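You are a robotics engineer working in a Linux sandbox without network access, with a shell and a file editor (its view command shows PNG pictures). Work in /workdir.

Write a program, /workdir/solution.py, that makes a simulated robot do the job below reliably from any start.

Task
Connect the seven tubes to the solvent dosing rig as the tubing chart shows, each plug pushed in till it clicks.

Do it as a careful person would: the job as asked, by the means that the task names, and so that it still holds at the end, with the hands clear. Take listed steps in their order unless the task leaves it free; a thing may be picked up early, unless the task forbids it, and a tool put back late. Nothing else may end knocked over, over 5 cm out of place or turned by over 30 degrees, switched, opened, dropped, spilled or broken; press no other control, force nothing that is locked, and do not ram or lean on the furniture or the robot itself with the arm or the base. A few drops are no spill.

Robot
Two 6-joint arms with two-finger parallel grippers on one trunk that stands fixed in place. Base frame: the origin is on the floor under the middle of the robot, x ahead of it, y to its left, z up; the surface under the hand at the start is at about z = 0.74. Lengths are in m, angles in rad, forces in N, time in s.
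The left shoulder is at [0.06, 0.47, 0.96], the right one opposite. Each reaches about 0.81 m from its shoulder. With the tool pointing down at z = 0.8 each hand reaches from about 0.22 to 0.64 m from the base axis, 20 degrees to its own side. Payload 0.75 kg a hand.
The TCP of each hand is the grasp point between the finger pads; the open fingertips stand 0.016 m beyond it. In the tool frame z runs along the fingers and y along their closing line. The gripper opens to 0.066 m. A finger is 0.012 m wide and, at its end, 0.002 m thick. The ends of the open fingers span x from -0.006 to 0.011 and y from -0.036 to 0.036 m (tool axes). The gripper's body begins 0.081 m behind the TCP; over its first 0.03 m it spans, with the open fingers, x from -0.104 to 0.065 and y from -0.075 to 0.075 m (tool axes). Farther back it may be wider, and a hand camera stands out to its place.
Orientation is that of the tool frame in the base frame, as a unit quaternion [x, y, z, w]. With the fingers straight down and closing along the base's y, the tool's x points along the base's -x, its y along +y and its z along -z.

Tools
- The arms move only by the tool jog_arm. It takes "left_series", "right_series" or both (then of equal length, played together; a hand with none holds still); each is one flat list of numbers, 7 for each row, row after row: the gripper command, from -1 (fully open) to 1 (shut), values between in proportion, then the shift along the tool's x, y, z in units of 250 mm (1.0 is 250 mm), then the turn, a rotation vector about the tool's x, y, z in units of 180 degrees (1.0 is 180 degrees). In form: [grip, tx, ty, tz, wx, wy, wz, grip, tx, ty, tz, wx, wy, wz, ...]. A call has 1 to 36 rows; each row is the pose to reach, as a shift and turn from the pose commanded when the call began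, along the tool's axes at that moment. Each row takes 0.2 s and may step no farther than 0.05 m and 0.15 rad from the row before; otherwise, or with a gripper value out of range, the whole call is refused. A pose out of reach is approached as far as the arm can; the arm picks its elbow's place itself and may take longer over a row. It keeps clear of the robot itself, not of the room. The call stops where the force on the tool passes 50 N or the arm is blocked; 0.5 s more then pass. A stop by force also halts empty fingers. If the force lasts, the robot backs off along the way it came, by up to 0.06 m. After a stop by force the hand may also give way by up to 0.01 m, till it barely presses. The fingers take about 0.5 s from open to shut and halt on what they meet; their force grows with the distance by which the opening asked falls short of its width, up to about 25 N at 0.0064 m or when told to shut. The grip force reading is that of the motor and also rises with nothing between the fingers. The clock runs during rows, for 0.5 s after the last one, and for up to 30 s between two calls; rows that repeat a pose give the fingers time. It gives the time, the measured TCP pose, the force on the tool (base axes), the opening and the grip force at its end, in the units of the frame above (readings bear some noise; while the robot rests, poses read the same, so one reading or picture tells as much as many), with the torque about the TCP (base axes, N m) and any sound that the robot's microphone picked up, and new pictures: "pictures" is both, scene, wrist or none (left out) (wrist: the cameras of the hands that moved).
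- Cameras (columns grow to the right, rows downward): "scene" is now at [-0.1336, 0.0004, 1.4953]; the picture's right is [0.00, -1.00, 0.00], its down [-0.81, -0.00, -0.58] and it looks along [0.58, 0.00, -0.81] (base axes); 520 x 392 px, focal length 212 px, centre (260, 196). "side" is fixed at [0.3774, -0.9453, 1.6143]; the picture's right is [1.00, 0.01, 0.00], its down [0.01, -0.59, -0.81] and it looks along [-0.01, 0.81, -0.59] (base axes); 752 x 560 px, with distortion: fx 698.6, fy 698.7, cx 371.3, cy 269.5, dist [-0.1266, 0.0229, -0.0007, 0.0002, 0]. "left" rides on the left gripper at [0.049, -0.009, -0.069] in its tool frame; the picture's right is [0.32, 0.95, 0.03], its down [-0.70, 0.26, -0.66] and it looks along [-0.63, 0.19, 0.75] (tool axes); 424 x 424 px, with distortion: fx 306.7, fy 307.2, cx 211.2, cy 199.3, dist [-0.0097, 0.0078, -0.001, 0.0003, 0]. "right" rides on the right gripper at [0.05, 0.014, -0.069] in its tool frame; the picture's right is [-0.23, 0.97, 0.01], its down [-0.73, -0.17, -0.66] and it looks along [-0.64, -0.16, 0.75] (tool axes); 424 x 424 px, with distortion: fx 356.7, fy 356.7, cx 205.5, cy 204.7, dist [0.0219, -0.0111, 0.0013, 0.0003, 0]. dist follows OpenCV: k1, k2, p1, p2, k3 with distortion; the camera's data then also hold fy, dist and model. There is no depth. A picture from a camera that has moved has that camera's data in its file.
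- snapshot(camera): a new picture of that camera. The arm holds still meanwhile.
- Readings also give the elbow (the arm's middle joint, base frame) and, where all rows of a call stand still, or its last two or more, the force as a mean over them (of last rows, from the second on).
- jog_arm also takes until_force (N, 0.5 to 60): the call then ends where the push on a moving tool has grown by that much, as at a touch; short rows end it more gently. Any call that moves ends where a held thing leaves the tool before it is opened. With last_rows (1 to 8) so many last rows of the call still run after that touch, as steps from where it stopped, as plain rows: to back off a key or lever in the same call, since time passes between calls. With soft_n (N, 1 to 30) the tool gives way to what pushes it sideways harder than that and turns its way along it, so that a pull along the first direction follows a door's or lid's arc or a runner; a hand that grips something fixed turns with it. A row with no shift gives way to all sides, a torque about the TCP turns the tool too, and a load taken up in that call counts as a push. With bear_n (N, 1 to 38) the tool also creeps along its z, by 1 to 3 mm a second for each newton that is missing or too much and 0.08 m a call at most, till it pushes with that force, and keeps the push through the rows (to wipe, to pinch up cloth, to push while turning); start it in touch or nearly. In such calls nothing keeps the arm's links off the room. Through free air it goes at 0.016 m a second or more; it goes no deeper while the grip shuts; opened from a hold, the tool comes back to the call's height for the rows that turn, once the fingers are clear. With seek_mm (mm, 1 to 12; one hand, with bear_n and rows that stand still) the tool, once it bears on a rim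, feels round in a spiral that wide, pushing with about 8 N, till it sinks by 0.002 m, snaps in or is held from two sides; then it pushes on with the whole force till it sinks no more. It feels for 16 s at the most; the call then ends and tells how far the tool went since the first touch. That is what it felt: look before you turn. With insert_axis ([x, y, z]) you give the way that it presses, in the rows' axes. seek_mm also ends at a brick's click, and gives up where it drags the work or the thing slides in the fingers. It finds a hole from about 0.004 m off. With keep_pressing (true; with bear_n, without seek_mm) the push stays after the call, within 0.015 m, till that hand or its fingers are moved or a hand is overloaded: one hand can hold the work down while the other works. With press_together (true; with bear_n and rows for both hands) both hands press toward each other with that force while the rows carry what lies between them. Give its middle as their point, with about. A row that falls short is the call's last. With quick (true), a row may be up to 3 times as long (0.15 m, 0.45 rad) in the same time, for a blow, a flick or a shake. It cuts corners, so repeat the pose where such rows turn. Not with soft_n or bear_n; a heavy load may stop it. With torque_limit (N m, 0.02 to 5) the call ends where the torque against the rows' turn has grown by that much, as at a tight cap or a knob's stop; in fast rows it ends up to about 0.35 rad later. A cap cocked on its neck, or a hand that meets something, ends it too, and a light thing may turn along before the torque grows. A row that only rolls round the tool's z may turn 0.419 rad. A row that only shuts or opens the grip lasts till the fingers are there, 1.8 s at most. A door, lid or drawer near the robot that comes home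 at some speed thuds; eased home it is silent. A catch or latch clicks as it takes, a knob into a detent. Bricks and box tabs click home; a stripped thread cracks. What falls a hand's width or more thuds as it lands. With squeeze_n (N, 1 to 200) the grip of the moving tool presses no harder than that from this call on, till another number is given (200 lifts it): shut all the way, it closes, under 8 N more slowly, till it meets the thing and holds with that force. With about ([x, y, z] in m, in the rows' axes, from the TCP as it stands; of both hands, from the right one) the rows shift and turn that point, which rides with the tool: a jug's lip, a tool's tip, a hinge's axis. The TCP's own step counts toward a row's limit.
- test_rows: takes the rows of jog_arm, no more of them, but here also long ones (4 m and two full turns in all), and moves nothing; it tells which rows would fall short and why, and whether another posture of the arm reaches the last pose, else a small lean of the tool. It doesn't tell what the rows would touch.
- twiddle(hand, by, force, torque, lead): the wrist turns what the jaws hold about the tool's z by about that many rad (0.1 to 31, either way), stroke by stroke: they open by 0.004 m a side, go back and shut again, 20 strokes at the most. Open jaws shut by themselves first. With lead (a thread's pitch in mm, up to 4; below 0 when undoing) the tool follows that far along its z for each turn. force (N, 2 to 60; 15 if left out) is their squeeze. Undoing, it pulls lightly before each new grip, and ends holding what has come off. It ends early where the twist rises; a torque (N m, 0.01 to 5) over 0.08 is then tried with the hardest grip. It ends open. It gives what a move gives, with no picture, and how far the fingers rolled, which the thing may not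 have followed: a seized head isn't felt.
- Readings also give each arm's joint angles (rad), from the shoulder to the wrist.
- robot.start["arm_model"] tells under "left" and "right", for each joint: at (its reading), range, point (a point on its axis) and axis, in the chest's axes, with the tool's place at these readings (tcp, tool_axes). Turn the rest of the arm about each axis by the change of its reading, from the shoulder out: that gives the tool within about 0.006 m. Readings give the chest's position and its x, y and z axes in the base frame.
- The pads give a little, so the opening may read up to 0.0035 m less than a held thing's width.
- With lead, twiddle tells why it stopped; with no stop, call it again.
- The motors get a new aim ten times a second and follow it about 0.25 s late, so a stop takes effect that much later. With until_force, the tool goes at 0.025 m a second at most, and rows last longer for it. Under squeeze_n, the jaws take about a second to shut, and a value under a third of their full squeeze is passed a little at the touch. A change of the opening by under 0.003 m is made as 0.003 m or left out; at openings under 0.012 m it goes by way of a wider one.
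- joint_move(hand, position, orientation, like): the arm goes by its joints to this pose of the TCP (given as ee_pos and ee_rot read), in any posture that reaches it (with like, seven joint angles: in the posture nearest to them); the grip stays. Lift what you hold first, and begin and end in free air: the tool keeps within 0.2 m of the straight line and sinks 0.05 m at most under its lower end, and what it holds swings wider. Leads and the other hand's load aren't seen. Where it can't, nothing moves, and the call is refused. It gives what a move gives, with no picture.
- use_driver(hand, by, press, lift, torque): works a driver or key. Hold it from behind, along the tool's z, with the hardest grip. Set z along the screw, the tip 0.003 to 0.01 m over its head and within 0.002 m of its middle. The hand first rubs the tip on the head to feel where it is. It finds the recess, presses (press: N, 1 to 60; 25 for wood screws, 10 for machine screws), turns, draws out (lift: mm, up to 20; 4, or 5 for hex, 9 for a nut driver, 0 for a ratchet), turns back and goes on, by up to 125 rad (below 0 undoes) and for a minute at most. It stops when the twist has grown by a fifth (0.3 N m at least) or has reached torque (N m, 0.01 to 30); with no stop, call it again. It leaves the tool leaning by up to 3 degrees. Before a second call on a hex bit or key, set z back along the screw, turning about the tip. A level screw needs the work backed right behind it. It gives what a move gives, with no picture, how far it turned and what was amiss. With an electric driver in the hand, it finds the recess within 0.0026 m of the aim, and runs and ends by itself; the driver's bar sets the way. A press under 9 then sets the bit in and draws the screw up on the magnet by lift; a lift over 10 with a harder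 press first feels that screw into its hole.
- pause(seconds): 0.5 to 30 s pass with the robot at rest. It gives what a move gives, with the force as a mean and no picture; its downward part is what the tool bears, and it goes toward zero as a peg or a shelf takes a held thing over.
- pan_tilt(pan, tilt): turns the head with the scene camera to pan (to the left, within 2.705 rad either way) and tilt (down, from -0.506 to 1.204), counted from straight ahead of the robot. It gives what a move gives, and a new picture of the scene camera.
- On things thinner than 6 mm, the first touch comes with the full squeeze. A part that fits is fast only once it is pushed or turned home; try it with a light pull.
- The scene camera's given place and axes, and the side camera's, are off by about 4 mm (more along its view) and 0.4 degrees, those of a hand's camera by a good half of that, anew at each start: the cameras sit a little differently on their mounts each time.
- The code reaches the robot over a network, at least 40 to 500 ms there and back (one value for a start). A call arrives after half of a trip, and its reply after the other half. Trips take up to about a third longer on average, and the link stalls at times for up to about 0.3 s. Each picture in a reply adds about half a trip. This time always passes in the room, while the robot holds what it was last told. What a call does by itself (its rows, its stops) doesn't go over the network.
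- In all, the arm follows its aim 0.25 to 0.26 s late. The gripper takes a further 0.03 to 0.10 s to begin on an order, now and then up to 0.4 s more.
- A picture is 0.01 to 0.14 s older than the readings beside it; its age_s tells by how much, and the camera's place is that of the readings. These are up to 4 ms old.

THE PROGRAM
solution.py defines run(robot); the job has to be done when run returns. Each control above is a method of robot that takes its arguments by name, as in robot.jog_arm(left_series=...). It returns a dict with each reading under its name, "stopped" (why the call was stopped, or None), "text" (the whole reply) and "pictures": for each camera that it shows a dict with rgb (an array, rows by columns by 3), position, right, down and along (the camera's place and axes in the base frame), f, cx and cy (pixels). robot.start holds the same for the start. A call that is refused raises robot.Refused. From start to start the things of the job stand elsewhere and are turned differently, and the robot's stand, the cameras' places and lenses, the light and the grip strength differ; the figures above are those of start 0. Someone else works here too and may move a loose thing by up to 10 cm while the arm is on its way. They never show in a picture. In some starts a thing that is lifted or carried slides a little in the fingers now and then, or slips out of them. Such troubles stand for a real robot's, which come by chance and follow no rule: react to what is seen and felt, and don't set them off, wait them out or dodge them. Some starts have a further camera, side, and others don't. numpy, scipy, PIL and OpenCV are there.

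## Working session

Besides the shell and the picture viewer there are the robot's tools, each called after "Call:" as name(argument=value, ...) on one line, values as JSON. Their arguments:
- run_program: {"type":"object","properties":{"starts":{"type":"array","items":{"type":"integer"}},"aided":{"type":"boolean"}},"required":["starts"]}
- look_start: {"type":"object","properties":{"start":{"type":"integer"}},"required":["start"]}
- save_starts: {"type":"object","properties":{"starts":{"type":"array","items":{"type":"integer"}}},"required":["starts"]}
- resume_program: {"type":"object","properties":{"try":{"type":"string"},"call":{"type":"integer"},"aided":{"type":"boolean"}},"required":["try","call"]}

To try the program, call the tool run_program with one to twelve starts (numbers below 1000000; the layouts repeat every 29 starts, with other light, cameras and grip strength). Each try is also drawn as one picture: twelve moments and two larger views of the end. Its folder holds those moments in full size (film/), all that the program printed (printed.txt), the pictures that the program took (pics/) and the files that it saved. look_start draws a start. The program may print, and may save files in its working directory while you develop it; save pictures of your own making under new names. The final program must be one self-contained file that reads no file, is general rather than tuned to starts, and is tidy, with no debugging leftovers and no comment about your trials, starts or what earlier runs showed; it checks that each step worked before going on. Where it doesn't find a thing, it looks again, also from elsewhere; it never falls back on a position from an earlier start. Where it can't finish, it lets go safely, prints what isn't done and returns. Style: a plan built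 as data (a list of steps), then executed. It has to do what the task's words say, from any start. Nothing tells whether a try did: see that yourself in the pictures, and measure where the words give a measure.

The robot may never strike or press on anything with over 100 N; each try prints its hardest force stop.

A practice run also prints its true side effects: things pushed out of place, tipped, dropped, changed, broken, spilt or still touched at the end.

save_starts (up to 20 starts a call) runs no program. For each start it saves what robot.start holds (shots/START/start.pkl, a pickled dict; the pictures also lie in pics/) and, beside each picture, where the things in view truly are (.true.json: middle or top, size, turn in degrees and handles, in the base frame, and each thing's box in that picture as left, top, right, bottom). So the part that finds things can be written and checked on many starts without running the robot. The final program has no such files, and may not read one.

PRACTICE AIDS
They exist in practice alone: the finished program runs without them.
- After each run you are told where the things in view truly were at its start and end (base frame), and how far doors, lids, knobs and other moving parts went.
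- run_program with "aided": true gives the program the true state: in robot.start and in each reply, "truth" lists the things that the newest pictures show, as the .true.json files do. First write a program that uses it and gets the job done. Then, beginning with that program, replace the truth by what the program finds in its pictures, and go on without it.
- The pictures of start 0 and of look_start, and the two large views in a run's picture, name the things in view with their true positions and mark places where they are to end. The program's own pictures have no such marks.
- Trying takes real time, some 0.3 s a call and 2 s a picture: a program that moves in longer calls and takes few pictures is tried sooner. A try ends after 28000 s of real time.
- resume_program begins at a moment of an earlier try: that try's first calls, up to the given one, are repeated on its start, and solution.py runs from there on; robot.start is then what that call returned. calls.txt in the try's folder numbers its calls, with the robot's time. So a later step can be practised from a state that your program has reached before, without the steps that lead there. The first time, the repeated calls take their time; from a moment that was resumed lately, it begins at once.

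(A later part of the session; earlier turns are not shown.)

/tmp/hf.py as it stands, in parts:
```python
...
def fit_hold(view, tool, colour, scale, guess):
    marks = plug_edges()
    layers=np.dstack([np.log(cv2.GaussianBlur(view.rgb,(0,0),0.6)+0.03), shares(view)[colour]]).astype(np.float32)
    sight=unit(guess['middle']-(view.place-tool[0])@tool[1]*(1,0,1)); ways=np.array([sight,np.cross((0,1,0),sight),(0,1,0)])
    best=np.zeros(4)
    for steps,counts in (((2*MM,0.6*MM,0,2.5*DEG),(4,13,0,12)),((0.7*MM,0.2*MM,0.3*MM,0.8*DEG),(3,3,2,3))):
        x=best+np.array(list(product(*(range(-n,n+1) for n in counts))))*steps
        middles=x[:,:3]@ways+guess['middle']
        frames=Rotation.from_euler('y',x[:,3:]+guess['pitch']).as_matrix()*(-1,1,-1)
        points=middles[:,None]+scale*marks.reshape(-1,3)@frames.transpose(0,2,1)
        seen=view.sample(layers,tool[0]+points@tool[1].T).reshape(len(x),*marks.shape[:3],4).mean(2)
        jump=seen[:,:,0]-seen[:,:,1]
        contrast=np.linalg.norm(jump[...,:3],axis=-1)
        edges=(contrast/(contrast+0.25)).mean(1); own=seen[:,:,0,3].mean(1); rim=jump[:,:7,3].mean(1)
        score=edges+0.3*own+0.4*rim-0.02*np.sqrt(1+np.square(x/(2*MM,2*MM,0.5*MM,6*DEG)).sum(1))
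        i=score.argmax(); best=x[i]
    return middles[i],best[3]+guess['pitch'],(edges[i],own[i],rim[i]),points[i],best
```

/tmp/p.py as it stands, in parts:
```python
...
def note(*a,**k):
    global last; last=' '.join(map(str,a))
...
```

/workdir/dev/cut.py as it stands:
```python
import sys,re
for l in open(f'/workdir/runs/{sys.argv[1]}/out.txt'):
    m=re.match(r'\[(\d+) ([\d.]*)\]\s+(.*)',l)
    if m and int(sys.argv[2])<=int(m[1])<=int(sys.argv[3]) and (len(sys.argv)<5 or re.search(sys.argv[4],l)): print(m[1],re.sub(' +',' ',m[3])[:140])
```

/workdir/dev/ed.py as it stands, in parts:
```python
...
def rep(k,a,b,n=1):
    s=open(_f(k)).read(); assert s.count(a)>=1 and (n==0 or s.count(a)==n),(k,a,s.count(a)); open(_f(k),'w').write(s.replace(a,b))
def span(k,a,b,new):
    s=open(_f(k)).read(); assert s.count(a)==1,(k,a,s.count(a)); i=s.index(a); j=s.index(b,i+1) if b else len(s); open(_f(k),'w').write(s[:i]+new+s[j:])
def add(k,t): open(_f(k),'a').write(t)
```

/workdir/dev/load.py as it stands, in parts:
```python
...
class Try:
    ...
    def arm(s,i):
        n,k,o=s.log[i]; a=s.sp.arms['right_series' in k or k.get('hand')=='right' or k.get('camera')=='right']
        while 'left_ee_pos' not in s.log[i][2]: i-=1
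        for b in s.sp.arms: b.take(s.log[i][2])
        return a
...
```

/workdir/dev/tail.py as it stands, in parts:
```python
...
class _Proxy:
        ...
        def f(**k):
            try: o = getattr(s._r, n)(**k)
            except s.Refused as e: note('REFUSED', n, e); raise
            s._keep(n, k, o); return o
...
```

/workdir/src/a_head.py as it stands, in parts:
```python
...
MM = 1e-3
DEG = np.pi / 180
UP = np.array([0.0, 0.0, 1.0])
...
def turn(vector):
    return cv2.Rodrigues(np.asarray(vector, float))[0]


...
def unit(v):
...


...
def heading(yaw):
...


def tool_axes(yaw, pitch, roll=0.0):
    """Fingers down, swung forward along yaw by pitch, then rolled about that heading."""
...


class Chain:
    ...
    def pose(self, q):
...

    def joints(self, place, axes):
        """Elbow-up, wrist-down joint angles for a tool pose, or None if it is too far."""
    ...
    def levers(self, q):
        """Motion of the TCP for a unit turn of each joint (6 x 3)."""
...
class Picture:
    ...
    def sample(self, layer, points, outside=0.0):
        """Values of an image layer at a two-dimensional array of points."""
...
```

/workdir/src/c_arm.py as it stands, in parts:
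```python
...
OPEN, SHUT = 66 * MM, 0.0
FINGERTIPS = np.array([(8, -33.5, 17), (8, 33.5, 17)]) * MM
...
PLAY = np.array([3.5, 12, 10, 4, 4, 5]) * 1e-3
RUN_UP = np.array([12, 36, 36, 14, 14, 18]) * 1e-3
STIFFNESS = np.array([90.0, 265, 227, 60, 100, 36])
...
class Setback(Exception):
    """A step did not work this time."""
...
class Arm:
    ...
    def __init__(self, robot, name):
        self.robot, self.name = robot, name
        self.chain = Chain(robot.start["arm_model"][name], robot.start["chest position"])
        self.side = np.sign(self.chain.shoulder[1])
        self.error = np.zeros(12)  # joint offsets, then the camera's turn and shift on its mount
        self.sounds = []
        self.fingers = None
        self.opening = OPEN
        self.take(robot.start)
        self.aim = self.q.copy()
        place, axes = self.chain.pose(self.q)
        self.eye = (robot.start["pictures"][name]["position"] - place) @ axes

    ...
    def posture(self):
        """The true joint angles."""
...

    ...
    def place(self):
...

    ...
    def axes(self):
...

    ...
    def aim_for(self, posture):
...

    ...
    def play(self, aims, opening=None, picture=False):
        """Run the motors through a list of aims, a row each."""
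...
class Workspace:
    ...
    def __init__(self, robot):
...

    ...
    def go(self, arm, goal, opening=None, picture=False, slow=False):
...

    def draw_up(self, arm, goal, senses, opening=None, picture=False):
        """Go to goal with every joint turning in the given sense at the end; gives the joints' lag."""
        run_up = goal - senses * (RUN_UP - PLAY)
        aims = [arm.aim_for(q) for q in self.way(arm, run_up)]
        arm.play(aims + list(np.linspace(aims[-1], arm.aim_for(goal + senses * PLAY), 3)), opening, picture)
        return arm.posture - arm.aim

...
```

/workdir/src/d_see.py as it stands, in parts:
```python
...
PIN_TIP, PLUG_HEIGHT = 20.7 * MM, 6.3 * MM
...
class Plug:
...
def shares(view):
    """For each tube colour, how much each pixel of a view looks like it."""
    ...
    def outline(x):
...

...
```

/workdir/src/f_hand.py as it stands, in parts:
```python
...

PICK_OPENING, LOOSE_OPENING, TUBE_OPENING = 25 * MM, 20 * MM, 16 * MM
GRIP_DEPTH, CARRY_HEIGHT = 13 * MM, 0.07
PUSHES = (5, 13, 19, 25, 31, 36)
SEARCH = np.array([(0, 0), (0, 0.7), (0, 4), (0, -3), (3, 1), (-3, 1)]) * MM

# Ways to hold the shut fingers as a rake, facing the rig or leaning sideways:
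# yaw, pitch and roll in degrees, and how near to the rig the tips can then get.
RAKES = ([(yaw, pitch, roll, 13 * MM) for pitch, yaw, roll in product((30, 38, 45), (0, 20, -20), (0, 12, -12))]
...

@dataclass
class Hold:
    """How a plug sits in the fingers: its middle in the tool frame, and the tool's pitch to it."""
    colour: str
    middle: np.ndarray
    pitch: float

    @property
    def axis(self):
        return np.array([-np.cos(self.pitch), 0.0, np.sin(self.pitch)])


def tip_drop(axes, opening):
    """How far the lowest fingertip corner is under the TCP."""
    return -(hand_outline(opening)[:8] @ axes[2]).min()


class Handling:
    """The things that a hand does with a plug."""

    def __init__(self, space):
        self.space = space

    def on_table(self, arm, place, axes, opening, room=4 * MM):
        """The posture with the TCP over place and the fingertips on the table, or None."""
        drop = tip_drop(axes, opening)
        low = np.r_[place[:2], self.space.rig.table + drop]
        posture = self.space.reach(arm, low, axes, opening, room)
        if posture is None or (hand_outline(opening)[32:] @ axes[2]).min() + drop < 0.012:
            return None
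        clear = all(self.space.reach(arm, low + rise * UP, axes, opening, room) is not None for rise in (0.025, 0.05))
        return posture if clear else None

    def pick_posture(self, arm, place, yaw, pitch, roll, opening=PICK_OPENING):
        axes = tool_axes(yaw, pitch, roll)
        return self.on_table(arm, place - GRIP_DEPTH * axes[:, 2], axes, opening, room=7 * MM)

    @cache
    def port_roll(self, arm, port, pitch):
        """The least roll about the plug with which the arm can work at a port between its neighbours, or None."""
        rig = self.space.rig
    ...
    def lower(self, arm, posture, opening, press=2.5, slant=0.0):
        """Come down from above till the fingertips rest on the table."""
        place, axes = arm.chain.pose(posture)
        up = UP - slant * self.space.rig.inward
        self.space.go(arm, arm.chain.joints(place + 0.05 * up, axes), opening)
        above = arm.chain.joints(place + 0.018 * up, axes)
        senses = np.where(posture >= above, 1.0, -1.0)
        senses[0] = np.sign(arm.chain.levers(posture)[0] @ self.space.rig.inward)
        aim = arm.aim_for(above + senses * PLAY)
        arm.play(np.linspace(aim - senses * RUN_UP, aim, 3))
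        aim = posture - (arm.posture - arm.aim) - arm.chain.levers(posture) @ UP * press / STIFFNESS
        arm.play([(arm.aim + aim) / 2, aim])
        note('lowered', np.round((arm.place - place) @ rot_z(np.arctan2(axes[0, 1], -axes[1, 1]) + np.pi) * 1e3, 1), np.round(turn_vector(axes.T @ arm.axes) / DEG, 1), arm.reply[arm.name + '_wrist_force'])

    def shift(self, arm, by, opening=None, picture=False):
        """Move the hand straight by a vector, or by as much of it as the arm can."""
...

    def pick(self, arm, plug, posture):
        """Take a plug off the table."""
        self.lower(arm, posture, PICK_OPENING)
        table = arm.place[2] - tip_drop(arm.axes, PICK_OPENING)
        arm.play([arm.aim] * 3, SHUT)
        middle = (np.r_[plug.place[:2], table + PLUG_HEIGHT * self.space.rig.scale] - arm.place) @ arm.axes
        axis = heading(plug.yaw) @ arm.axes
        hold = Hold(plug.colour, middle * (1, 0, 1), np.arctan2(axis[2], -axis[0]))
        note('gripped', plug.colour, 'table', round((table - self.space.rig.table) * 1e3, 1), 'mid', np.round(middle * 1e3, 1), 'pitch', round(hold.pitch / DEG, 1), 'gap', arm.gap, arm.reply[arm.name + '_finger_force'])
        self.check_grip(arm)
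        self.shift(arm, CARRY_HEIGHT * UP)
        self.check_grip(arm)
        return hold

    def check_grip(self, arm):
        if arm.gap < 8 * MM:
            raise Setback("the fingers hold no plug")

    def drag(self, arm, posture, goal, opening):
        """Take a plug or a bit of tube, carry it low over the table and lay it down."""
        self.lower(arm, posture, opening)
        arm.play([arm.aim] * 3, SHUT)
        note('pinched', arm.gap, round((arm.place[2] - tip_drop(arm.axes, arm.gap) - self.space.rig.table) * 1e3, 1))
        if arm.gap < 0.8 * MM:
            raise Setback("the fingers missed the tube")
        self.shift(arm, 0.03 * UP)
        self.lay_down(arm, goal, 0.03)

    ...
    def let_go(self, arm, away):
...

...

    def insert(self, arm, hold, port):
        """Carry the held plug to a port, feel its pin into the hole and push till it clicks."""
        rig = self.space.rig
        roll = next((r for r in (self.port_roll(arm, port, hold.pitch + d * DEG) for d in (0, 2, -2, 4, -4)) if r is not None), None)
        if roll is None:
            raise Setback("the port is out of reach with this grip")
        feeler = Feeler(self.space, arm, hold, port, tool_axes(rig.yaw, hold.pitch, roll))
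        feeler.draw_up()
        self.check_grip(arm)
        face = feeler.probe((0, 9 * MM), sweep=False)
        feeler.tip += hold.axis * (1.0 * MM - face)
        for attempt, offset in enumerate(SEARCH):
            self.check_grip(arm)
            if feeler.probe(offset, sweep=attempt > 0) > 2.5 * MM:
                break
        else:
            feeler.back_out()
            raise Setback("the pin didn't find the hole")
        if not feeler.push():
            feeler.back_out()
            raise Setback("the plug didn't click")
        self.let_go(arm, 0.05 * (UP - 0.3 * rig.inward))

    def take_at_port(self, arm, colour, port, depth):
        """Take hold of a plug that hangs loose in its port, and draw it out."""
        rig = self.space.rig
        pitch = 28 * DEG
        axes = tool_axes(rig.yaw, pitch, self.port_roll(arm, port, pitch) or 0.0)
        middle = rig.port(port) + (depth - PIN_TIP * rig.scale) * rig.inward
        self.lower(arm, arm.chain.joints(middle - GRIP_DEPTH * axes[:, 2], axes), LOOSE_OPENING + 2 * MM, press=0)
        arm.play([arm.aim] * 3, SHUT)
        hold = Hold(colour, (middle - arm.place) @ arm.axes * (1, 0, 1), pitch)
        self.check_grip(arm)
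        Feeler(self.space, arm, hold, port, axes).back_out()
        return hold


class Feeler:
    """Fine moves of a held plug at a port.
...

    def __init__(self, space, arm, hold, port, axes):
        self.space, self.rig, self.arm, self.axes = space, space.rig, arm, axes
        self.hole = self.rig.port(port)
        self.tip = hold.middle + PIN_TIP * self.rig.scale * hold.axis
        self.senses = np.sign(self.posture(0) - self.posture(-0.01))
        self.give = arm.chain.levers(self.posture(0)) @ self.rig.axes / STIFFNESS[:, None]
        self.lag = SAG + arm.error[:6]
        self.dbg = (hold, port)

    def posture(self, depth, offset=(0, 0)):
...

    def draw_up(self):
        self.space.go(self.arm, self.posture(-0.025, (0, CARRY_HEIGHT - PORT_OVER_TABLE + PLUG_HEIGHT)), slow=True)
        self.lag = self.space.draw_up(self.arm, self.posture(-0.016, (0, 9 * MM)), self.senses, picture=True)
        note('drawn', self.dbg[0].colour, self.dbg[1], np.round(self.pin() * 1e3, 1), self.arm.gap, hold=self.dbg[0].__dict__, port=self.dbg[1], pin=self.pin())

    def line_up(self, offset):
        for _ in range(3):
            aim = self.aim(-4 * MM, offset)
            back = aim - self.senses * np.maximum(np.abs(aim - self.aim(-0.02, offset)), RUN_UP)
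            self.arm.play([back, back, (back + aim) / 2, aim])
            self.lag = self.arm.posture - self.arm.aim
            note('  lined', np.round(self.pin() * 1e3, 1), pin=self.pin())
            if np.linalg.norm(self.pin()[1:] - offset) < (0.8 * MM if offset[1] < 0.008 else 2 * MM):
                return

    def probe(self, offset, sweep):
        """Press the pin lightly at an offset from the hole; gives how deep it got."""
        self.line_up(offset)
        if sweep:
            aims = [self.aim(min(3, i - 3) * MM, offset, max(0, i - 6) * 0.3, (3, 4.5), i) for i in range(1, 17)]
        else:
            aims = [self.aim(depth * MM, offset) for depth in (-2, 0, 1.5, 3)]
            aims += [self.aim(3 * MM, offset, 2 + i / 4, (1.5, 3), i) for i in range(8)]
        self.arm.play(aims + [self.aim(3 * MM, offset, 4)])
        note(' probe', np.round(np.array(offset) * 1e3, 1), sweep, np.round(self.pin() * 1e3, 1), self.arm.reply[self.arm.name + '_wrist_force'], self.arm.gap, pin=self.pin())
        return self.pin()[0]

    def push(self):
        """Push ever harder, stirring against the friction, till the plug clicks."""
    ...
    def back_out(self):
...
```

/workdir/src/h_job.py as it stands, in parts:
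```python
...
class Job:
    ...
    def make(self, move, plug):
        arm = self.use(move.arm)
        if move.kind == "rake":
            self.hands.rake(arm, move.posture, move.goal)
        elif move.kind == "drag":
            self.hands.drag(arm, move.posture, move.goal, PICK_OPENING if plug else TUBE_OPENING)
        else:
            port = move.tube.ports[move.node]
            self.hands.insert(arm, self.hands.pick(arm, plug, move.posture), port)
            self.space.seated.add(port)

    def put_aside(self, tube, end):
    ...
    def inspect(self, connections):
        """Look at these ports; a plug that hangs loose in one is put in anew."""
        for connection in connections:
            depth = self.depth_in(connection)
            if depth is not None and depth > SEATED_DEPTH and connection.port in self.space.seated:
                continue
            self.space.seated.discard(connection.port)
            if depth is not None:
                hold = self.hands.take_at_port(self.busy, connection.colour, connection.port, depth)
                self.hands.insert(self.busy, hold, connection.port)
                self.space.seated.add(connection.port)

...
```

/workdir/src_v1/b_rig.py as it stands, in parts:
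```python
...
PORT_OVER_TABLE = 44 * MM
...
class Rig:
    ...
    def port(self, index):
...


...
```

View /workdir/v/a.png

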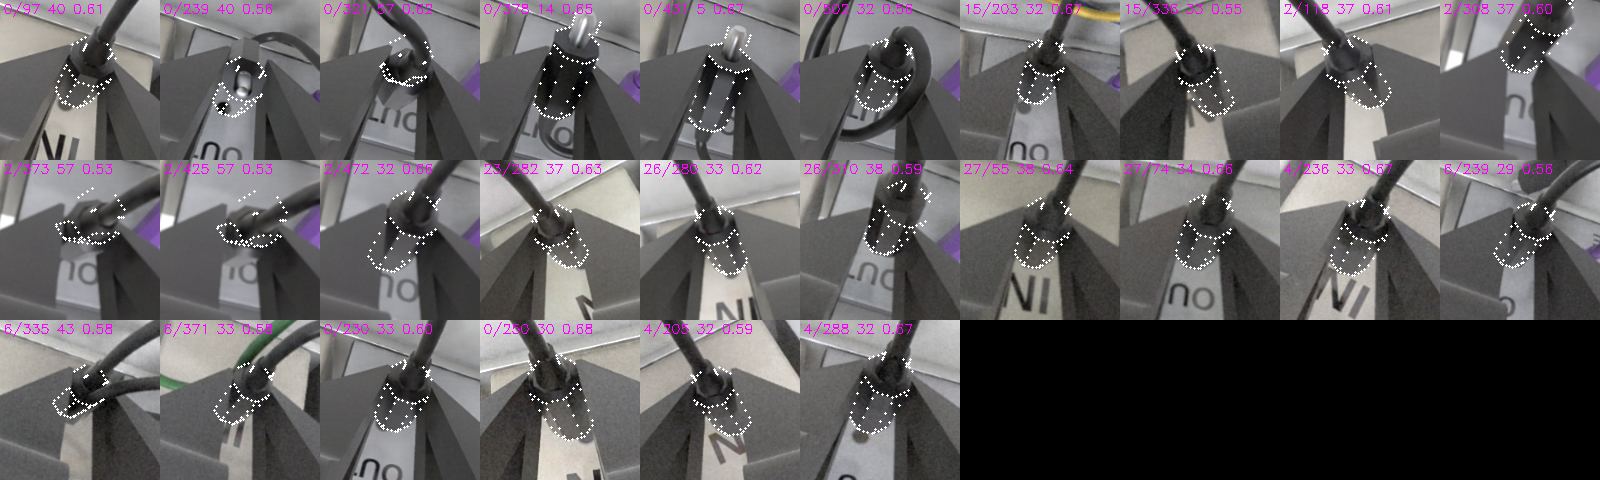

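```bash
cd /workdir && sed -i "s/    return middles\[i\],best\[3\]+guess\['pitch'\],(edges\[i\],own\[i\],rim\[i\])/    tail=view.sample(layers[...,3],tool[0]+(middles[i]+np.outer(np.linspace(-0.016,-0.021,6),frames[i][:,0]))[None]@tool[1].T).mean()\n    return middles[i],best[3]+guess['pitch'],(edges[i],own[i],rim[i],tail)/" /tmp/hf.py && APO=6.0 python3 /tmp/ht.py >/dev/null; cat > /tmp/he.py <<'E'
exec(open('/workdir/dev/load.py').read())
D=pickle.load(open('/tmp/holds2.pkl','rb')); R=[]
for d in D:
    h=Hold(**d['hold']); f=Hold(h.colour,d['fit'][0],d['fit'][1]); up=lambda h:np.array([-np.sin(h.pitch),0,-np.cos(h.pitch)])
    tip=lambda h:h.middle+PIN_TIP*d['scale']*h.axis
    eye=(d['cam'][0]-d['tool'][0])@d['tool'][1]; s=unit((tip(f)-eye)*(1,0,1))
    dt=tip(f)-tip(h); face=d['probes'][0][0] if d['probes'] else 0.001
    k=((1*MM-face)-dt@h.axis)/(s@h.axis); dt2=dt+k*s
    bite=(f.middle-(0.008,0,0.017))@up(f)
    r=[(f.middle-h.middle)@up(h),dt@up(h),dt2@up(h),dt@h.axis,1*MM-face,k,bite,(h.middle-(0.008,0,0.017))@up(h)]
    if d['ok']: R.append(r+[-d['final'][2],-d['probes'][-1][2],(f.pitch-h.pitch)/DEG*MM])
    if not d['ok'] or len(d['probes'])>2 or d['fit'][2][3]<0.6: print(d['name'],h.colour[:3],'ok' if d['ok'] else '--',len(d['probes']),'p',round(f.pitch/DEG),'tip',round(r[1]*1e3,1),'bite',round(bite*1e3,1),round(r[-1]*1e3,1),'in',round(-d['probes'][-1][2]*1e3,1) if d['ok'] else '',np.round(d['fit'][2],2),round(d['gap']*1e3,1))
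R=np.array(R)*1e3; print(np.median(R,0),R.std(0)); print(np.corrcoef(R.T)[[8,9,4]]); print(np.percentile(R[:,6],[0,5,50,95]))
E
python3 /tmp/he.py
```

```text
11/0/239 bla -- 2 p 39 tip -2.5 bite 9.9 6.8 in  [0.56 0.43 0.33 0.7 ] 11.5
11/0/321 bla -- 4 p 57 tip -13.5 bite 3.5 6.2 in  [0.62 0.89 0.19 1.  ] 11.5
11/0/378 bla -- 2 p 9 tip 5.1 bite 5.7 7.2 in  [0.72 0.76 0.48 0.  ] 11.5
11/0/431 bla -- 7 p 7 tip 10.7 bite 6.0 6.9 in  [0.68 0.49 0.18 0.05] 11.5
11/15/203 bla ok 4 p 32 tip -5.3 bite 2.9 6.9 in -3.1 [0.67 0.76 0.52 1.  ] 11.8
11/15/303 yel ok 3 p 37 tip -3.9 bite 3.1 6.6 in -2.4 [0.63 0.88 0.6  1.  ] 11.8
11/2/201 yel -- 7 p 38 tip -11.1 bite -0.0 8.2 in  [0.55 0.76 0.44 1.  ] 11.5
11/2/308 bla -- 5 p 37 tip -13.0 bite -4.8 6.5 in  [0.61 0.83 0.56 1.  ] 10.0
11/2/344 blu -- 2 p 45 tip -2.7 bite 10.4 6.7 in  [0.56 0.84 0.48 0.93] 12.5
11/2/373 bla -- 7 p 56 tip -12.9 bite 3.1 6.7 in  [0.55 0.76 0.36 1.  ] 12.5
11/2/425 bla -- 4 p 56 tip -12.0 bite 3.5 6.8 in  [0.52 0.83 0.31 1.  ] 11.8
11/23/233 blu -- 7 p 23 tip 3.3 bite 5.7 6.3 in  [0.64 0.94 0.76 1.  ] 11.2
11/23/282 bla -- 2 p 37 tip 0.1 bite 7.2 6.4 in  [0.63 0.59 0.25 0.97] 11.2
11/26/73 gre ok 3 p 34 tip -2.1 bite 6.3 6.4 in 0.2 [0.59 0.85 0.59 0.87] 11.2
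11/26/197 pur ok 3 p 31 tip -2.4 bite 4.6 6.5 in -2.4 [0.55 0.88 0.64 0.96] 11.2
11/26/310 bla -- 7 p 38 tip -4.9 bite 5.4 8.7 in  [0.6  0.74 0.27 0.86] 11.3
11/26/340 blu -- 0 p 53 tip -10.4 bite 3.5 6.8 in  [0.55 0.41 0.23 0.  ] 11.3
11/26/359 yel -- 3 p 27 tip 4.2 bite 9.4 6.5 in  [0.61 0.85 0.57 1.  ] 11.8
11/26/388 yel -- 2 p 46 tip -3.0 bite 9.8 6.4 in  [0.65 0.91 0.44 0.95] 11.2
11/27/119 ora ok 4 p 46 tip -0.2 bite 6.2 6.4 in -0.4 [0.69 0.99 0.59 1.  ] 11.4
11/27/246 blu -- 7 p 36 tip -1.4 bite 7.9 5.5 in  [0.59 0.63 0.64 1.  ] 11.7
11/27/346 blu ok 3 p 31 tip -0.4 bite 6.7 6.6 in 2.3 [0.64 0.95 0.76 1.  ] 11.4
11/4/236 bla -- 2 p 34 tip -3.1 bite 4.8 5.7 in  [0.67 0.77 0.58 1.  ] 11.2
11/6/239 bla ok 3 p 29 tip -0.2 bite 6.1 6.6 in 1.1 [0.55 0.8  0.43 1.  ] 11.6
11/6/335 bla -- 2 p 41 tip -8.3 bite 4.3 7.0 in  [0.56 0.85 0.48 1.  ] 11.0
11/6/389 gre -- 7 p 1 tip 8.2 bite 0.8 7.5 in  [0.49 0.52 0.34 0.65] 11.3
11/6/431 gre -- 2 p 41 tip -3.2 bite 7.5 6.6 in  [0.58 0.59 0.3  0.89] 11.0
11/6/453 gre -- 2 p 30 tip 1.9 bite 8.8 7.3 in  [0.51 0.41 0.13 0.66] 12.2
11/6/494 gre -- 0 p 27 tip -8.0 bite -1.0 8.1 in  [0.53 0.52 0.34 0.97] 11.9
12/0/189 red ok 4 p 32 tip -3.2 bite 3.9 6.5 in -2.6 [0.69 0.99 0.79 1.  ] 11.5
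12/23/295 yel -- 7 p 32 tip -1.7 bite 5.4 6.4 in  [0.63 0.97 0.71 1.  ] 11.2
12/23/336 yel -- 4 p 48 tip -2.1 bite 11.8 6.3 in  [0.65 0.98 0.42 1.  ] 11.2
12/23/380 pur -- 2 p 40 tip -1.7 bite 9.8 6.4 in  [0.56 0.77 0.5  0.49] 11.4
12/23/412 yel -- 7 p 47 tip -3.3 bite 9.8 6.8 in  [0.66 0.96 0.48 1.  ] 11.6
12/23/469 yel -- 7 p 43 tip -0.4 bite 11.5 6.5 in  [0.65 0.99 0.52 1.  ] 11.2
12/23/533 yel -- 7 p 52 tip -3.6 bite 12.2 7.2 in  [0.6  0.96 0.44 1.  ] 11.2
12/23/655 yel -- 3 p 40 tip -3.5 bite 6.2 6.3 in  [0.65 0.99 0.65 1.  ] 11.2
12/23/719 yel -- 2 p 45 tip -2.0 bite 10.7 6.5 in  [0.66 0.99 0.53 1.  ] 11.2
12/27/181 blu -- 7 p 34 tip -1.8 bite 6.8 6.6 in  [0.61 0.63 0.45 1.  ] 13.2
12/27/377 yel ok 4 p 34 tip -2.1 bite 7.5 8.2 in -2.3 [0.66 1.   0.71 1.  ] 11.4
12/27/495 blu -- 2 p 33 tip -3.3 bite 4.5 6.7 in  [0.58 0.93 0.68 1.  ] 13.2
12/4/126 gre -- 3 p 33 tip -5.2 bite 2.5 6.5 in  [0.65 0.71 0.54 1.  ] 10.9
12/4/312 gre ok 4 p 34 tip -5.2 bite 3.3 6.3 in -2.1 [0.62 0.82 0.59 0.84] 11.2
12/4/470 pur -- 7 p 35 tip 2.1 bite 11.0 6.6 in  [0.63 0.69 0.3  0.  ] 11.2
12/4/527 pur -- 5 p 16 tip 6.4 bite 5.8 6.4 in  [0.67 0.87 0.75 1.  ] 11.2
12/4/587 pur -- 7 p 15 tip 8.1 bite 7.9 6.7 in  [0.61 0.91 0.64 1.  ] 11.2
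12/4/641 pur -- 7 p 15 tip 8.2 bite 9.1 6.4 in  [0.58 0.89 0.68 1.  ] 11.2
[-0.385 -1.011 -0.418  1.309  0.328 -1.151  6.287  6.525  0.134  0.218  1.7  ] [1.002 1.229 1.077 1.619 1.034 1.632 1.11  0.578 0.948 0.925 1.868]
[[ 0.517  0.548  0.655 -0.121 -0.246 -0.041  0.333 -0.198  1.     0.853 -0.223]
 [ 0.486  0.623  0.735 -0.034 -0.094 -0.031  0.25  -0.211  0.853  1.    -0.399]
 [-0.014  0.03  -0.088  0.456  1.     0.199 -0.012  0.082 -0.246 -0.094 -0.074]]
[2.095 3.98  6.287 7.472]
```

```bash
cd /workdir && python3 dev/cut.py 012_start23 295 356 'probe|push|drawn'; python3 dev/cut.py 012_start23 0 30 'cal'; python3 dev/cut.py 012_start23 263 285 'probe|push'; sed -i 's/,12.2$/,float(os.environ.get("HALF",12.2))/' /tmp/hf.py;  APO=5.95 HALF=11.6 python3 /tmp/ht.py >/dev/null; python3 /tmp/he.py | tail -5
```

```text
295 drawn yellow 3 [-16.2 0.1 7.1] 0.0112
297 probe [0. 9.] False [0.2 0. 7.4] [-11.9, 0.9, 0.8] 0.0112
301 probe [0. 0.] False [ 1.2 0.8 -0. ] [-12.1, 1.3, 3.6] 0.0112
305 probe [0. 0.7] True [ 1.1 4.1 -3.2] [-9.6, 1.7, 0.7] 0.0112
308 probe [0. 4.] True [0.8 3.6 0.8] [-10.7, 2.0, 1.0] 0.0112
312 probe [ 0. -3.] True [ 0.8 1.9 -9.8] [-6.9, 0.6, -2.4] 0.0112
316 probe [3. 1.] True [ 1. 6.1 -3.8] [-7.1, 1.6, 0.5] 0.0112
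320 probe [-3. 1.] True [ 1.2 -2. -4.2] [-9.6, 3.7, 2.0] 0.0112
336 drawn yellow 3 [-16.6 -0.4 7.1] 0.0112
338 probe [0. 9.] False [ 1.6 -0.1 8.5] [-8.9, 0.3, 2.1] 0.0112
341 probe [0. 0.] False [ 1.9 -0.7 0.5] [-11.4, 2.4, 3.4] 0.0112
345 probe [0. 0.7] True [ 1.5 2.8 -2.5] [-11.0, 3.2, 4.3] 0.0112
349 probe [0. 4.] True [ 3.5 -0.7 1.9] [-4.6, 1.0, 2.5] 0.0114
350 push 13 [ 4. -0.4 1.5] [-20.1, 3.0, 3.9] 0.0112
351 push 19 [ 4.2 -0.3 1.4] [-31.4, 4.7, 6.5] 0.0112
352 push 25 [ 4.4 -0.2 1.3] [-37.0, 3.2, 7.1] 0.0114
353 push 31 [ 4.6 -0.2 1.4] [-39.4, 3.9, 9.0] 0.0112
354 push 36 [ 4.8 -0. 1.4] [-43.4, 3.2, 5.3] 0.0112
11 cal [6, 5, 6, 3, 3, 1, 5, 3] 2 [0.5708 0.1285 0.7829 0.0035 1.0391] [ 0.4 0.8 0.4 -5.1 0.5 -2.6] 0.93
21 cal [5, 6, 7, 2, 4, 8, 5, 2, 7] 4 [0.561 0.1408 0.795 0.0175 1.0349] [-0.1 -0.1 -0.2 0.1 1.9 2. ] 0.49
274 probe [0. 9.] False [ 0.4 -0.6 8.2] [-9.8, 2.8, 3.0] 0.0112
278 probe [0. 0.] False [ 3.1 -0.3 -0.5] [-7.4, 2.1, 0.1] 0.0112
279 push 13 [ 5.2 0. -0.4] [-12.4, -0.3, -1.3] 0.0112
280 push 19 [ 8.4 0.2 -0.2] [-15.1, -1.1, -3.5] 0.0112
281 push 25 [10.3 0.6 -0.5] [-26.6, 1.6, 0.2] 0.0112
[ 0.019 -0.159 -0.002  0.515  0.328 -0.363  6.496  6.525  0.134  0.218  0.8  ] [0.873 1.178 1.081 1.526 1.034 1.451 0.974 0.578 0.948 0.925 1.834]
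[[ 0.519  0.534  0.657 -0.06  -0.246 -0.125  0.313 -0.198  1.     0.853 -0.259]
 [ 0.505  0.622  0.737  0.015 -0.094 -0.093  0.241 -0.211  0.853  1.    -0.428]
 [-0.028  0.009 -0.086  0.528  1.     0.174 -0.024  0.082 -0.246 -0.094 -0.049]]
[2.762 4.392 6.496 7.727]
```

```bash
cd /workdir && cat > /tmp/l.py <<'E'
exec(open('/workdir/dev/load.py').read())
import re
R=[]
for t in sys.argv[1:]:
    T=Try(t); aims={}; A={}
    for i,(n,k,o) in enumerate(T.log):
        if n=='joint_move': a=T.arm(i); aims[a]=a.chain.joints(np.array(k['position']),Rotation.from_quat(k['orientation']).as_matrix())
        if n=='jog_arm':
            a=T.arm(i); p,r=a.chain.pose(aims[a]); row=np.array(k[a.name+'_series'][-7:])
            aims[a]=a.q.copy() if o['stopped'] else a.chain.joints(p+r@row[1:4]*0.25,r@turn(row[4:]*np.pi)); A[i]=(a,aims[a],a.posture.copy())
    for l in T.out:
        if 'lowered' in l:
            i=int(l[1:].split()[0]); e=np.array(re.search(r'lowered \[(.*?)\]',l)[1].split(),float)
            a,aim1,q1=A[i]; _,aim0,q0=A[i-1]
            post=aim1+(q0-aim0)+a.chain.levers(q1)@UP*2.5/STIFFNESS
            p,ax=a.chain.pose(post); e0=(a.chain.pose(q0)[0]-p); e1=a.chain.pose(q1)[0]-p; rad=heading(post[0]); tan=heading(post[0]+np.pi/2)*a.side
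            R.append([e0@rad,e0@tan,e0[2],e1@rad,e1@tan,e1[2],*(q1-post)*[a.side,1,1,1,1,1],*(q1-q0)[:3],(p-a.chain.shoulder)@rad])
R=np.array(R)*1e3; print(len(R)); print(R.mean(0)); print(R.std(0))
for lo,hi in ((0,330),(330,400),(400,470),(470,540),(540,700)):
    G=R[(R[:,-1]>lo)&(R[:,-1]<hi)]; print(lo,len(G),np.round(G.mean(0),1))
E
python3 /tmp/l.py 012_start0 012_start4 012_start23 012_start27
```

```text
127
[  2.049  -0.139  18.439   1.436   0.423   1.327   0.96   -2.268  -2.299  -0.516   0.113   1.307   1.485  41.386  -1.837 439.695]
[ 3.015  1.957  3.889  2.93   1.316  2.526  2.931  5.672  5.796  6.074  5.315  6.715  5.811 12.539 10.141 86.117]
0 12 [  4.   -0.1  19.1   3.5   0.1   1.9   0.7  -4.4  -5.5  -1.4  -0.3   0.3   0.4  54.9   0.5 288.4]
330 31 [  3.1   0.1  18.3   2.2   0.4   1.3   1.   -2.4  -3.1  -0.6  -1.6   1.3   1.3  44.9   1.7 372.8]
400 42 [  1.6  -0.1  18.    1.    0.5   1.2   0.9  -1.7  -2.2  -0.3   1.1   1.9   2.   39.8  -3.1 435.2]
470 21 [  1.9   0.4  19.2   1.2   1.    2.1   1.9  -3.7  -1.1  -0.3   0.2   0.6   3.2  38.   -4.3 496.4]
540 21 [  0.5  -1.2  18.4   0.3   0.    0.5   0.4  -0.5  -0.6  -0.5   0.8   1.4  -0.2  34.9  -3.3 577.2]
```

```bash
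cd /workdir && cat > dev/pushes.py <<'E'
import re,glob,sys,numpy as np
for d in sorted(sum((glob.glob(f'/workdir/runs/{p}_start*') for p in sys.argv[1:]),[])):
    cur=[];ok=False;R=[];G=[]
    for l in open(d+'/out.txt'):
        m=re.search(r' push (\d+) \[(.*?)\] \[(.*?),',l)
        if m: cur.append((int(m[1]),float(m[2].split()[0]),float(m[3])))
        if 'snap' in l: ok=True
        if 'gripped' in l: G.append(float(l.split()[-1]))
        if ' slack' in l: R.append((ok,cur)); cur=[];ok=False
    K=[c for o,c in R if o and c]
    if K: print(d[14:],'grip',np.median(G),'d13',np.round(np.percentile([c[0][1] for c in K],[0,50,100]),1),'stage',''.join(str(len(c)) for c in K),'end',np.round(np.percentile([c[-1][1] for c in K],[0,50,100]),1),'fail',[(c[0][1],c[-1][1]) for o,c in R if not o and c][:4])
E
python3 dev/pushes.py 008 009 010 011 012
```

```text
010_start15 grip 25.049999999999997 d13 [5.4 5.8 6.5] stage 2322 end [ 9.4 10.1 10.7] fail []
010_start2 grip 32.8 d13 [4.8 5.1 6.3] stage 234 end [ 9.5 10.  10.5] fail []
010_start23 grip 32.849999999999994 d13 [4.8 5.7 6.6] stage 32 end [10.2 10.2 10.3] fail []
010_start4 grip 22.0 d13 [5.5 5.9 7.5] stage 222 end [ 9.4 10.1 10.1] fail []
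011_start0 grip 25.0 d13 [ 3.8  7.1 14.1] stage 2221222322562 end [ 8.8 10.8 14.3] fail [(6.7, 17.1)]
011_start15 grip 25.05 d13 [5.  5.6 6.3] stage 23223322232323 end [ 7.9 10.2 10.9] fail []
011_start2 grip 32.9 d13 [3.6 5.7 6.4] stage 2333223233266 end [ 9.  10.5 10.9] fail []
011_start23 grip 33.0 d13 [5.3 5.4 8.2] stage 232322232 end [ 8.8 10.1 10.7] fail []
011_start26 grip 33.1 d13 [4.6 5.6 7.8] stage 323333234322 end [ 9.8 10.2 10.6] fail [(5.4, 3.9)]
011_start27 grip 32.9 d13 [4.8 6.  7.1] stage 2332222222223 end [ 9.3 10.1 10.8] fail []
011_start4 grip 22.05 d13 [5.1 5.8 6.3] stage 2223222222 end [ 9.6  9.9 10.4] fail []
011_start6 grip 32.9 d13 [4.7 5.2 7. ] stage 2223222332326 end [ 8.8  9.8 10.4] fail []
012_start0 grip 25.0 d13 [6.1 7.8 8.9] stage 23122222222212 end [ 8.7 10.8 15.1] fail []
012_start23 grip 32.8 d13 [5.2 5.2 6.1] stage 233 end [ 9.7 10.3 10.5] fail [(4.0, 4.8), (4.5, 7.9), (3.7, 5.3), (4.0, 6.0)]
012_start27 grip 33.05 d13 [5.1 5.2 6.1] stage 323 end [ 9.5 10.6 10.7] fail [(8.4, 8.4)]
012_start4 grip 21.85 d13 [5.5 6.  8.5] stage 222222222 end [ 9.7 10.  10.5] fail [(3.8, 16.8), (3.8, 13.3)]
```

```bash
cd /workdir && cp -r src src_v2 && cat dev/ed.py && cat > /tmp/e.py <<'E'
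exec(open('/workdir/dev/ed.py').read())
span('f','@dataclass\nclass Hold','def tip_drop','')
add('d','''

@dataclass
class Hold:
    """How a plug sits in the fingers: its middle in the tool frame, and the tool's pitch that makes it level."""
    colour: str
    middle: np.ndarray
    pitch: float

    @property
    def axis(self):
        return np.array([-np.cos(self.pitch), 0.0, np.sin(self.pitch)])


@cache
def plug_edges(flat=5.95, half=11.6):
    """Points beside the edges of a held plug, as [edge, point, inside or outside]; the first seven are its outline."""
    run, step = np.meshgrid(np.linspace(-1, 1, 4), (-0.45, 0.45), indexing="ij")

    def rim(along, face):
        spot = (flat + step + 2j * run) * np.exp(1j * face * np.pi / 4)
        return along + 0 * run, spot.imag, spot.real

    edges = [rim(half, face) for face in (-1, 0, 1)] + [rim(-half, face) for face in (3, 5)]
    edges += [(-19 + 1.5 * run, side * (3.1 + 1.5 * step), 0 * run) for side in (-1, 1)]
    edges += [rim(-half, face) for face in (-1, 0, 1)]
    edges += [(9 * run, side * (out * flat + step), up * flat + 0 * run) for side in (-1, 1) for out, up in ((0.414, 1), (1, 0.414))]
    return np.moveaxis(edges, 1, -1) * MM


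def see_hold(arm, hold, scale):
    """The hold as the hand's camera shows it, found by the plug's edges; unchanged if they aren't plain."""
    view, marks = arm.view(), scale * plug_edges()
    layers = np.dstack([np.log(cv2.GaussianBlur(view.rgb, (0, 0), 0.6) + 0.03), shares(view)[hold.colour]]).astype(np.float32)
    sight = unit((hold.middle - arm.eye) * (1, 0, 1))
    ways, change = np.array([sight, np.cross((0, 1, 0), sight), (0, 1, 0)]), np.zeros(4)
    for steps, counts in (((2 * MM, 0.6 * MM, 0, 2.5 * DEG), (4, 13, 0, 12)), ((0.7 * MM, 0.2 * MM, 0.3 * MM, 0.8 * DEG), (3, 3, 2, 3))):
        changes = change + np.array(list(product(*(range(-n, n + 1) for n in counts)))) * steps
        middles = hold.middle + changes[:, :3] @ ways
        frames = Rotation.from_euler("y", hold.pitch + changes[:, 3:]).as_matrix() * (-1, 1, -1)
        points = middles[:, None] + marks.reshape(-1, 3) @ frames.transpose(0, 2, 1)
        seen = view.sample(layers, arm.place + points @ arm.axes.T).reshape(-1, *marks.shape[:3], 4).mean(2)
        jumps = seen[:, :, 0] - seen[:, :, 1]
        contrast = np.linalg.norm(jumps[..., :3], axis=-1)
        scores = (contrast / (contrast + 0.25)).mean(1) + 0.3 * seen[:, :, 0, 3].mean(1) + 0.4 * jumps[:, :7, 3].mean(1)
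        best = np.argmax(scores - 0.02 * np.sqrt(1 + np.square(changes / (2 * MM, 2 * MM, 0.5 * MM, 6 * DEG)).sum(1)))
        change = changes[best]
    found = Hold(hold.colour, middles[best] * (1, 0, 1), hold.pitch + change[3])
    tail = found.middle - np.linspace(0.016, 0.021, 6)[None, :, None] * found.axis
    note('held', hold.colour, np.round(change[:2] * 1e3, 1), 'pitch', round(found.pitch / DEG, 1), 'score', round(scores[best], 2), arm.gap, hold=found.__dict__, before=hold.__dict__)
    if view.sample(layers[..., 3], arm.place + tail @ arm.axes.T).mean() < 0.1 and scores[best] > 0.85:
        raise Setback("the plug is the wrong way round in the fingers")
    return found if scores[best] > 0.83 else hold
''')
rep('f','PICK_OPENING, LOOSE_OPENING, TUBE_OPENING = 25 * MM,','PICK_OPENING, LOOSE_OPENING, TUBE_OPENING = 22 * MM,')
span('f','SEARCH = ','\n# Ways to hold','''
# Where the pin feels for the hole at each approach: left and up in mm, and whether it sweeps about.
SEARCHES = ([(0, 0, False), (0, 2, False)],
            [(0, 0, False), (0, -2, False), (2.2, 0.5, False), (-2.2, 0.5, False)],
            [(0, 1, True), (0, 4, True), (-2, 2, True), (2, 2, True)])
''')
rep('f','''        aim = arm.aim_for(above + senses * PLAY)
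        arm.play(np.linspace(aim - senses * RUN_UP, aim, 3))
''','''        aim = arm.aim_for(above + senses * PLAY)
        for _ in range(3):
            arm.play(np.linspace(aim - senses * RUN_UP, aim, 3)[[0, 0, 1, 2]])
            aim = aim + above - arm.posture
            if abs((arm.place - place - 0.018 * up) @ axes[:, 1]) < 1.5 * MM:
                break
''')
span('f','    def pick(self','    def drag(self','''    def pick(self, arm, plug, posture):
        """Take a plug off the table."""
        self.lower(arm, posture, PICK_OPENING)
        arm.play([arm.aim] * 3, SHUT)
        middle, axis = (plug.place + 0.5 * MM * UP - arm.place) @ arm.axes, heading(plug.yaw) @ arm.axes
        arm.hold = Hold(plug.colour, middle * (1, 0, 1), np.arctan2(axis[2], -axis[0]))
        note('gripped', plug.colour, 'table', round((arm.place[2] - tip_drop(arm.axes, arm.gap) - self.space.rig.table) * 1e3, 1), 'mid', np.round(middle * 1e3, 1), 'pitch', round(arm.hold.pitch / DEG, 1), 'gap', arm.gap, arm.reply[arm.name + '_finger_force'])
        self.check_grip(arm)
        self.shift(arm, CARRY_HEIGHT * UP)
        self.check_grip(arm)

    def check_grip(self, arm):
        if arm.gap < 8 * MM:
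            raise Setback("the fingers hold no plug")
        if arm.gap > 12.8 * MM:
            raise Setback("the fingers hold more than the plug")

''')
span('f','    def insert(self','    def take_at_port','''    def insert(self, arm, port):
        """Carry the held plug to a port, feel its pin into the hole and push till it clicks."""
        rig = self.space.rig
        feeler = Feeler(self, arm, port)
        for search in SEARCHES:
            feeler.hover()
            self.check_grip(arm)
            arm.hold = see_hold(arm, arm.hold, rig.scale)
            feeler = Feeler(self, arm, port)
            feeler.touch_face()
            if any(feeler.probe((y * MM, z * MM), sweep) > 2.5 * MM for y, z, sweep in search) and feeler.push():
                return self.let_go(arm, 0.05 * (UP - 0.3 * rig.inward))
            feeler.back_out()
        raise Setback("the plug didn't go in")

''')
rep('f','''        hold = Hold(colour, (middle - arm.place) @ arm.axes * (1, 0, 1), pitch)
        self.check_grip(arm)
        Feeler(self.space, arm, hold, port, axes).back_out()
        return hold
''','''        arm.hold = Hold(colour, (middle - arm.place) @ arm.axes * (1, 0, 1), pitch)
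        self.check_grip(arm)
        Feeler(self, arm, port).back_out()
''')
rep('f','''    def __init__(self, space, arm, hold, port, axes):
        self.space, self.rig, self.arm, self.axes = space, space.rig, arm, axes
        self.hole = self.rig.port(port)
        self.tip = hold.middle + PIN_TIP * self.rig.scale * hold.axis
''','''    def __init__(self, hands, arm, port):
        self.space, self.rig, self.arm = hands.space, hands.space.rig, arm
        pitches = min(arm.hold.pitch, 56 * DEG) + np.array([0, 2, -2, 4, -4, 6]) * DEG
        pitch = next((pitch for pitch in pitches if hands.port_roll(arm, port, pitch) is not None), None)
        if pitch is None or np.cross(arm.hold.axis, FINGERTIPS[0] - arm.hold.middle)[1] < 1.5 * MM:
            raise Setback("the plug sits badly in the fingers")
        self.axes = tool_axes(self.rig.yaw, pitch, hands.port_roll(arm, port, pitch))
        self.hole = self.rig.port(port)
        self.tip = arm.hold.middle + PIN_TIP * self.rig.scale * arm.hold.axis
''')
rep('f','        self.dbg = (hold, port)\n','')
span('f','    def draw_up(self):','    def line_up','''    def hover(self):
        self.space.go(self.arm, self.posture(-0.025, (0, CARRY_HEIGHT - PORT_OVER_TABLE + PLUG_HEIGHT)), picture=True, slow=True)

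    def touch_face(self):
        """Touch the face above the hole, to learn how far along the camera's line of sight the pin's tip is."""
        self.lag = self.space.draw_up(self.arm, self.posture(-0.016, (0, 9 * MM)), self.senses)
        sight = (self.tip - self.arm.eye) * (1, 0, 1)
        self.tip += sight / (sight @ self.arm.hold.axis) * (1.0 * MM - self.probe((0, 9 * MM), sweep=False))

''')
rep('f','''        self.line_up(offset)
        if sweep:''','''        self.line_up(offset)
        if self.arm.gap < 8 * MM:
            raise Setback("the plug has left the fingers")
        if sweep:''')
rep('c','''    def draw_up(self, arm, goal, senses, opening=None, picture=False):''','''    def draw_up(self, arm, goal, senses):''')
rep('c','''arm.aim_for(goal + senses * PLAY), 3)), opening, picture)''','''arm.aim_for(goal + senses * PLAY), 3)))''')
rep('c','''        self.fingers = None
        self.opening''','''        self.fingers = None
        self.hold = None
        self.opening''')
rep('h','''            self.hands.insert(arm, self.hands.pick(arm, plug, move.posture), port)
''','''            self.hands.pick(arm, plug, move.posture)
            self.hands.insert(arm, port)
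''')
rep('h','''                hold = self.hands.take_at_port(self.busy, connection.colour, connection.port, depth)
                self.hands.insert(self.busy, hold, connection.port)
''','''                self.hands.take_at_port(self.busy, connection.colour, connection.port, depth)
                self.hands.insert(self.busy, connection.port)
''')
E
python3 /tmp/e.py; cat /tmp/p.py; grep -h gripped runs/01[12]*/out.txt | awk '{print $(NF-1)}' | sort | uniq -c | tr '\n' ' '
```

```text
import glob
def _f(k): return glob.glob(f'/workdir/src/{k}_*.py')[0]
def rep(k,a,b,n=1):
    s=open(_f(k)).read(); assert s.count(a)>=1 and (n==0 or s.count(a)==n),(k,a,s.count(a)); open(_f(k),'w').write(s.replace(a,b))
def span(k,a,b,new):
    s=open(_f(k)).read(); assert s.count(a)==1,(k,a,s.count(a)); i=s.index(a); j=s.index(b,i+1) if b else len(s); open(_f(k),'w').write(s[:i]+new+s[j:])
def add(k,t): open(_f(k),'a').write(t)
exec(open('/workdir/dev/load.py').read())
def note(*a,**k):
    global last; last=' '.join(map(str,a))
RGB=dict(red=(255,0,0),orange=(255,128,0),yellow=(220,200,0),green=(0,160,0),blue=(0,90,255),purple=(170,0,255),black=(0,0,0))
def draw(tubes):
    im=np.full((120,400,3),255,np.uint8)
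    for t in tubes:
        p=np.c_[(0.6-t.line.imag)/0.003,(0.02-t.line.real)/0.003]; cv2.polylines(im,[np.int32(p*8)],False,RGB[t.colour],1,cv2.LINE_AA,3)
        for e in ENDS: cv2.circle(im,tuple(int(x) for x in p[e]),3,RGB[t.colour],-1)
    return im
ims=[]
for s in map(int,sys.argv[1:]):
    T=Try(f'011_start{s}'); J=job(T); t0=time.time(); M=TableMap(T.rig,[T.view(23)]); tubes=[M.tube(c,J.port_colours,set()) for c in COLOURS]; print('==',s,round(time.time()-t0,1),[(t.colour[:3],len(t.plugs)) for t in tubes if len(t.plugs)<2])
    def sync():
        for t in tubes: t.plugs={e:Plug(t.colour,raised(T.rig,t.line[e],PLUG_HEIGHT),T.rig.yaw+bearings(t.line,t.seated)[e]+np.pi*(e==0),1,None) for e in t.loose}
    ims.append(draw(tubes)); n=0; out=[]
    for r in range(30):
        sync(); t0=time.time(); m=J.planner.next_move(tubes,M.edge)
        if not m: break
        J.planner.remember(m)
        t=m.tube
        if m.kind=='insert':
            if n==0: ims.append(draw(tubes)); out.append('\n'+last+'\n')
            n+=1; t.line=drawn(t.line[None],np.array([m.node]),SEATS[t.ports[m.node]],np.array([-bearings(t.line,t.seated)[m.node]-np.pi*(m.node==0)]),t.seated,release=False)[0]; t.seated=sorted(t.seated+[m.node]); T.sp.seated.add(t.ports[m.node])
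            if n==6: ims.append(draw(tubes))
            out.append(f'{t.colour[:3]}{m.node}{m.arm.name[0]}')
        else:
            t.line=drawn(t.line[None],np.array([m.node]),m.spot+m.shift,np.array([m.turn]),t.seated)[0]
            out.append(f'[{m.kind} {t.colour[:3]}{m.node}{m.arm.name[0]} {m.shift:.2f} {time.time()-t0:.0f}s]')
    ims.append(draw(tubes)); print(*out)
tile(ims,4)
      2 0.0       1 0.0022       1 0.0056       1 0.006       1 0.0099       1 0.0103       1 0.0106       3 0.0107       1 0.0109      13 0.011      34 0.0112      11 0.0113      29 0.0114      42 0.0115       5 0.0116       3 0.0117      20 0.0118       4 0.0119       7 0.012       4 0.0122       4 0.0125       2 0.0132 
```

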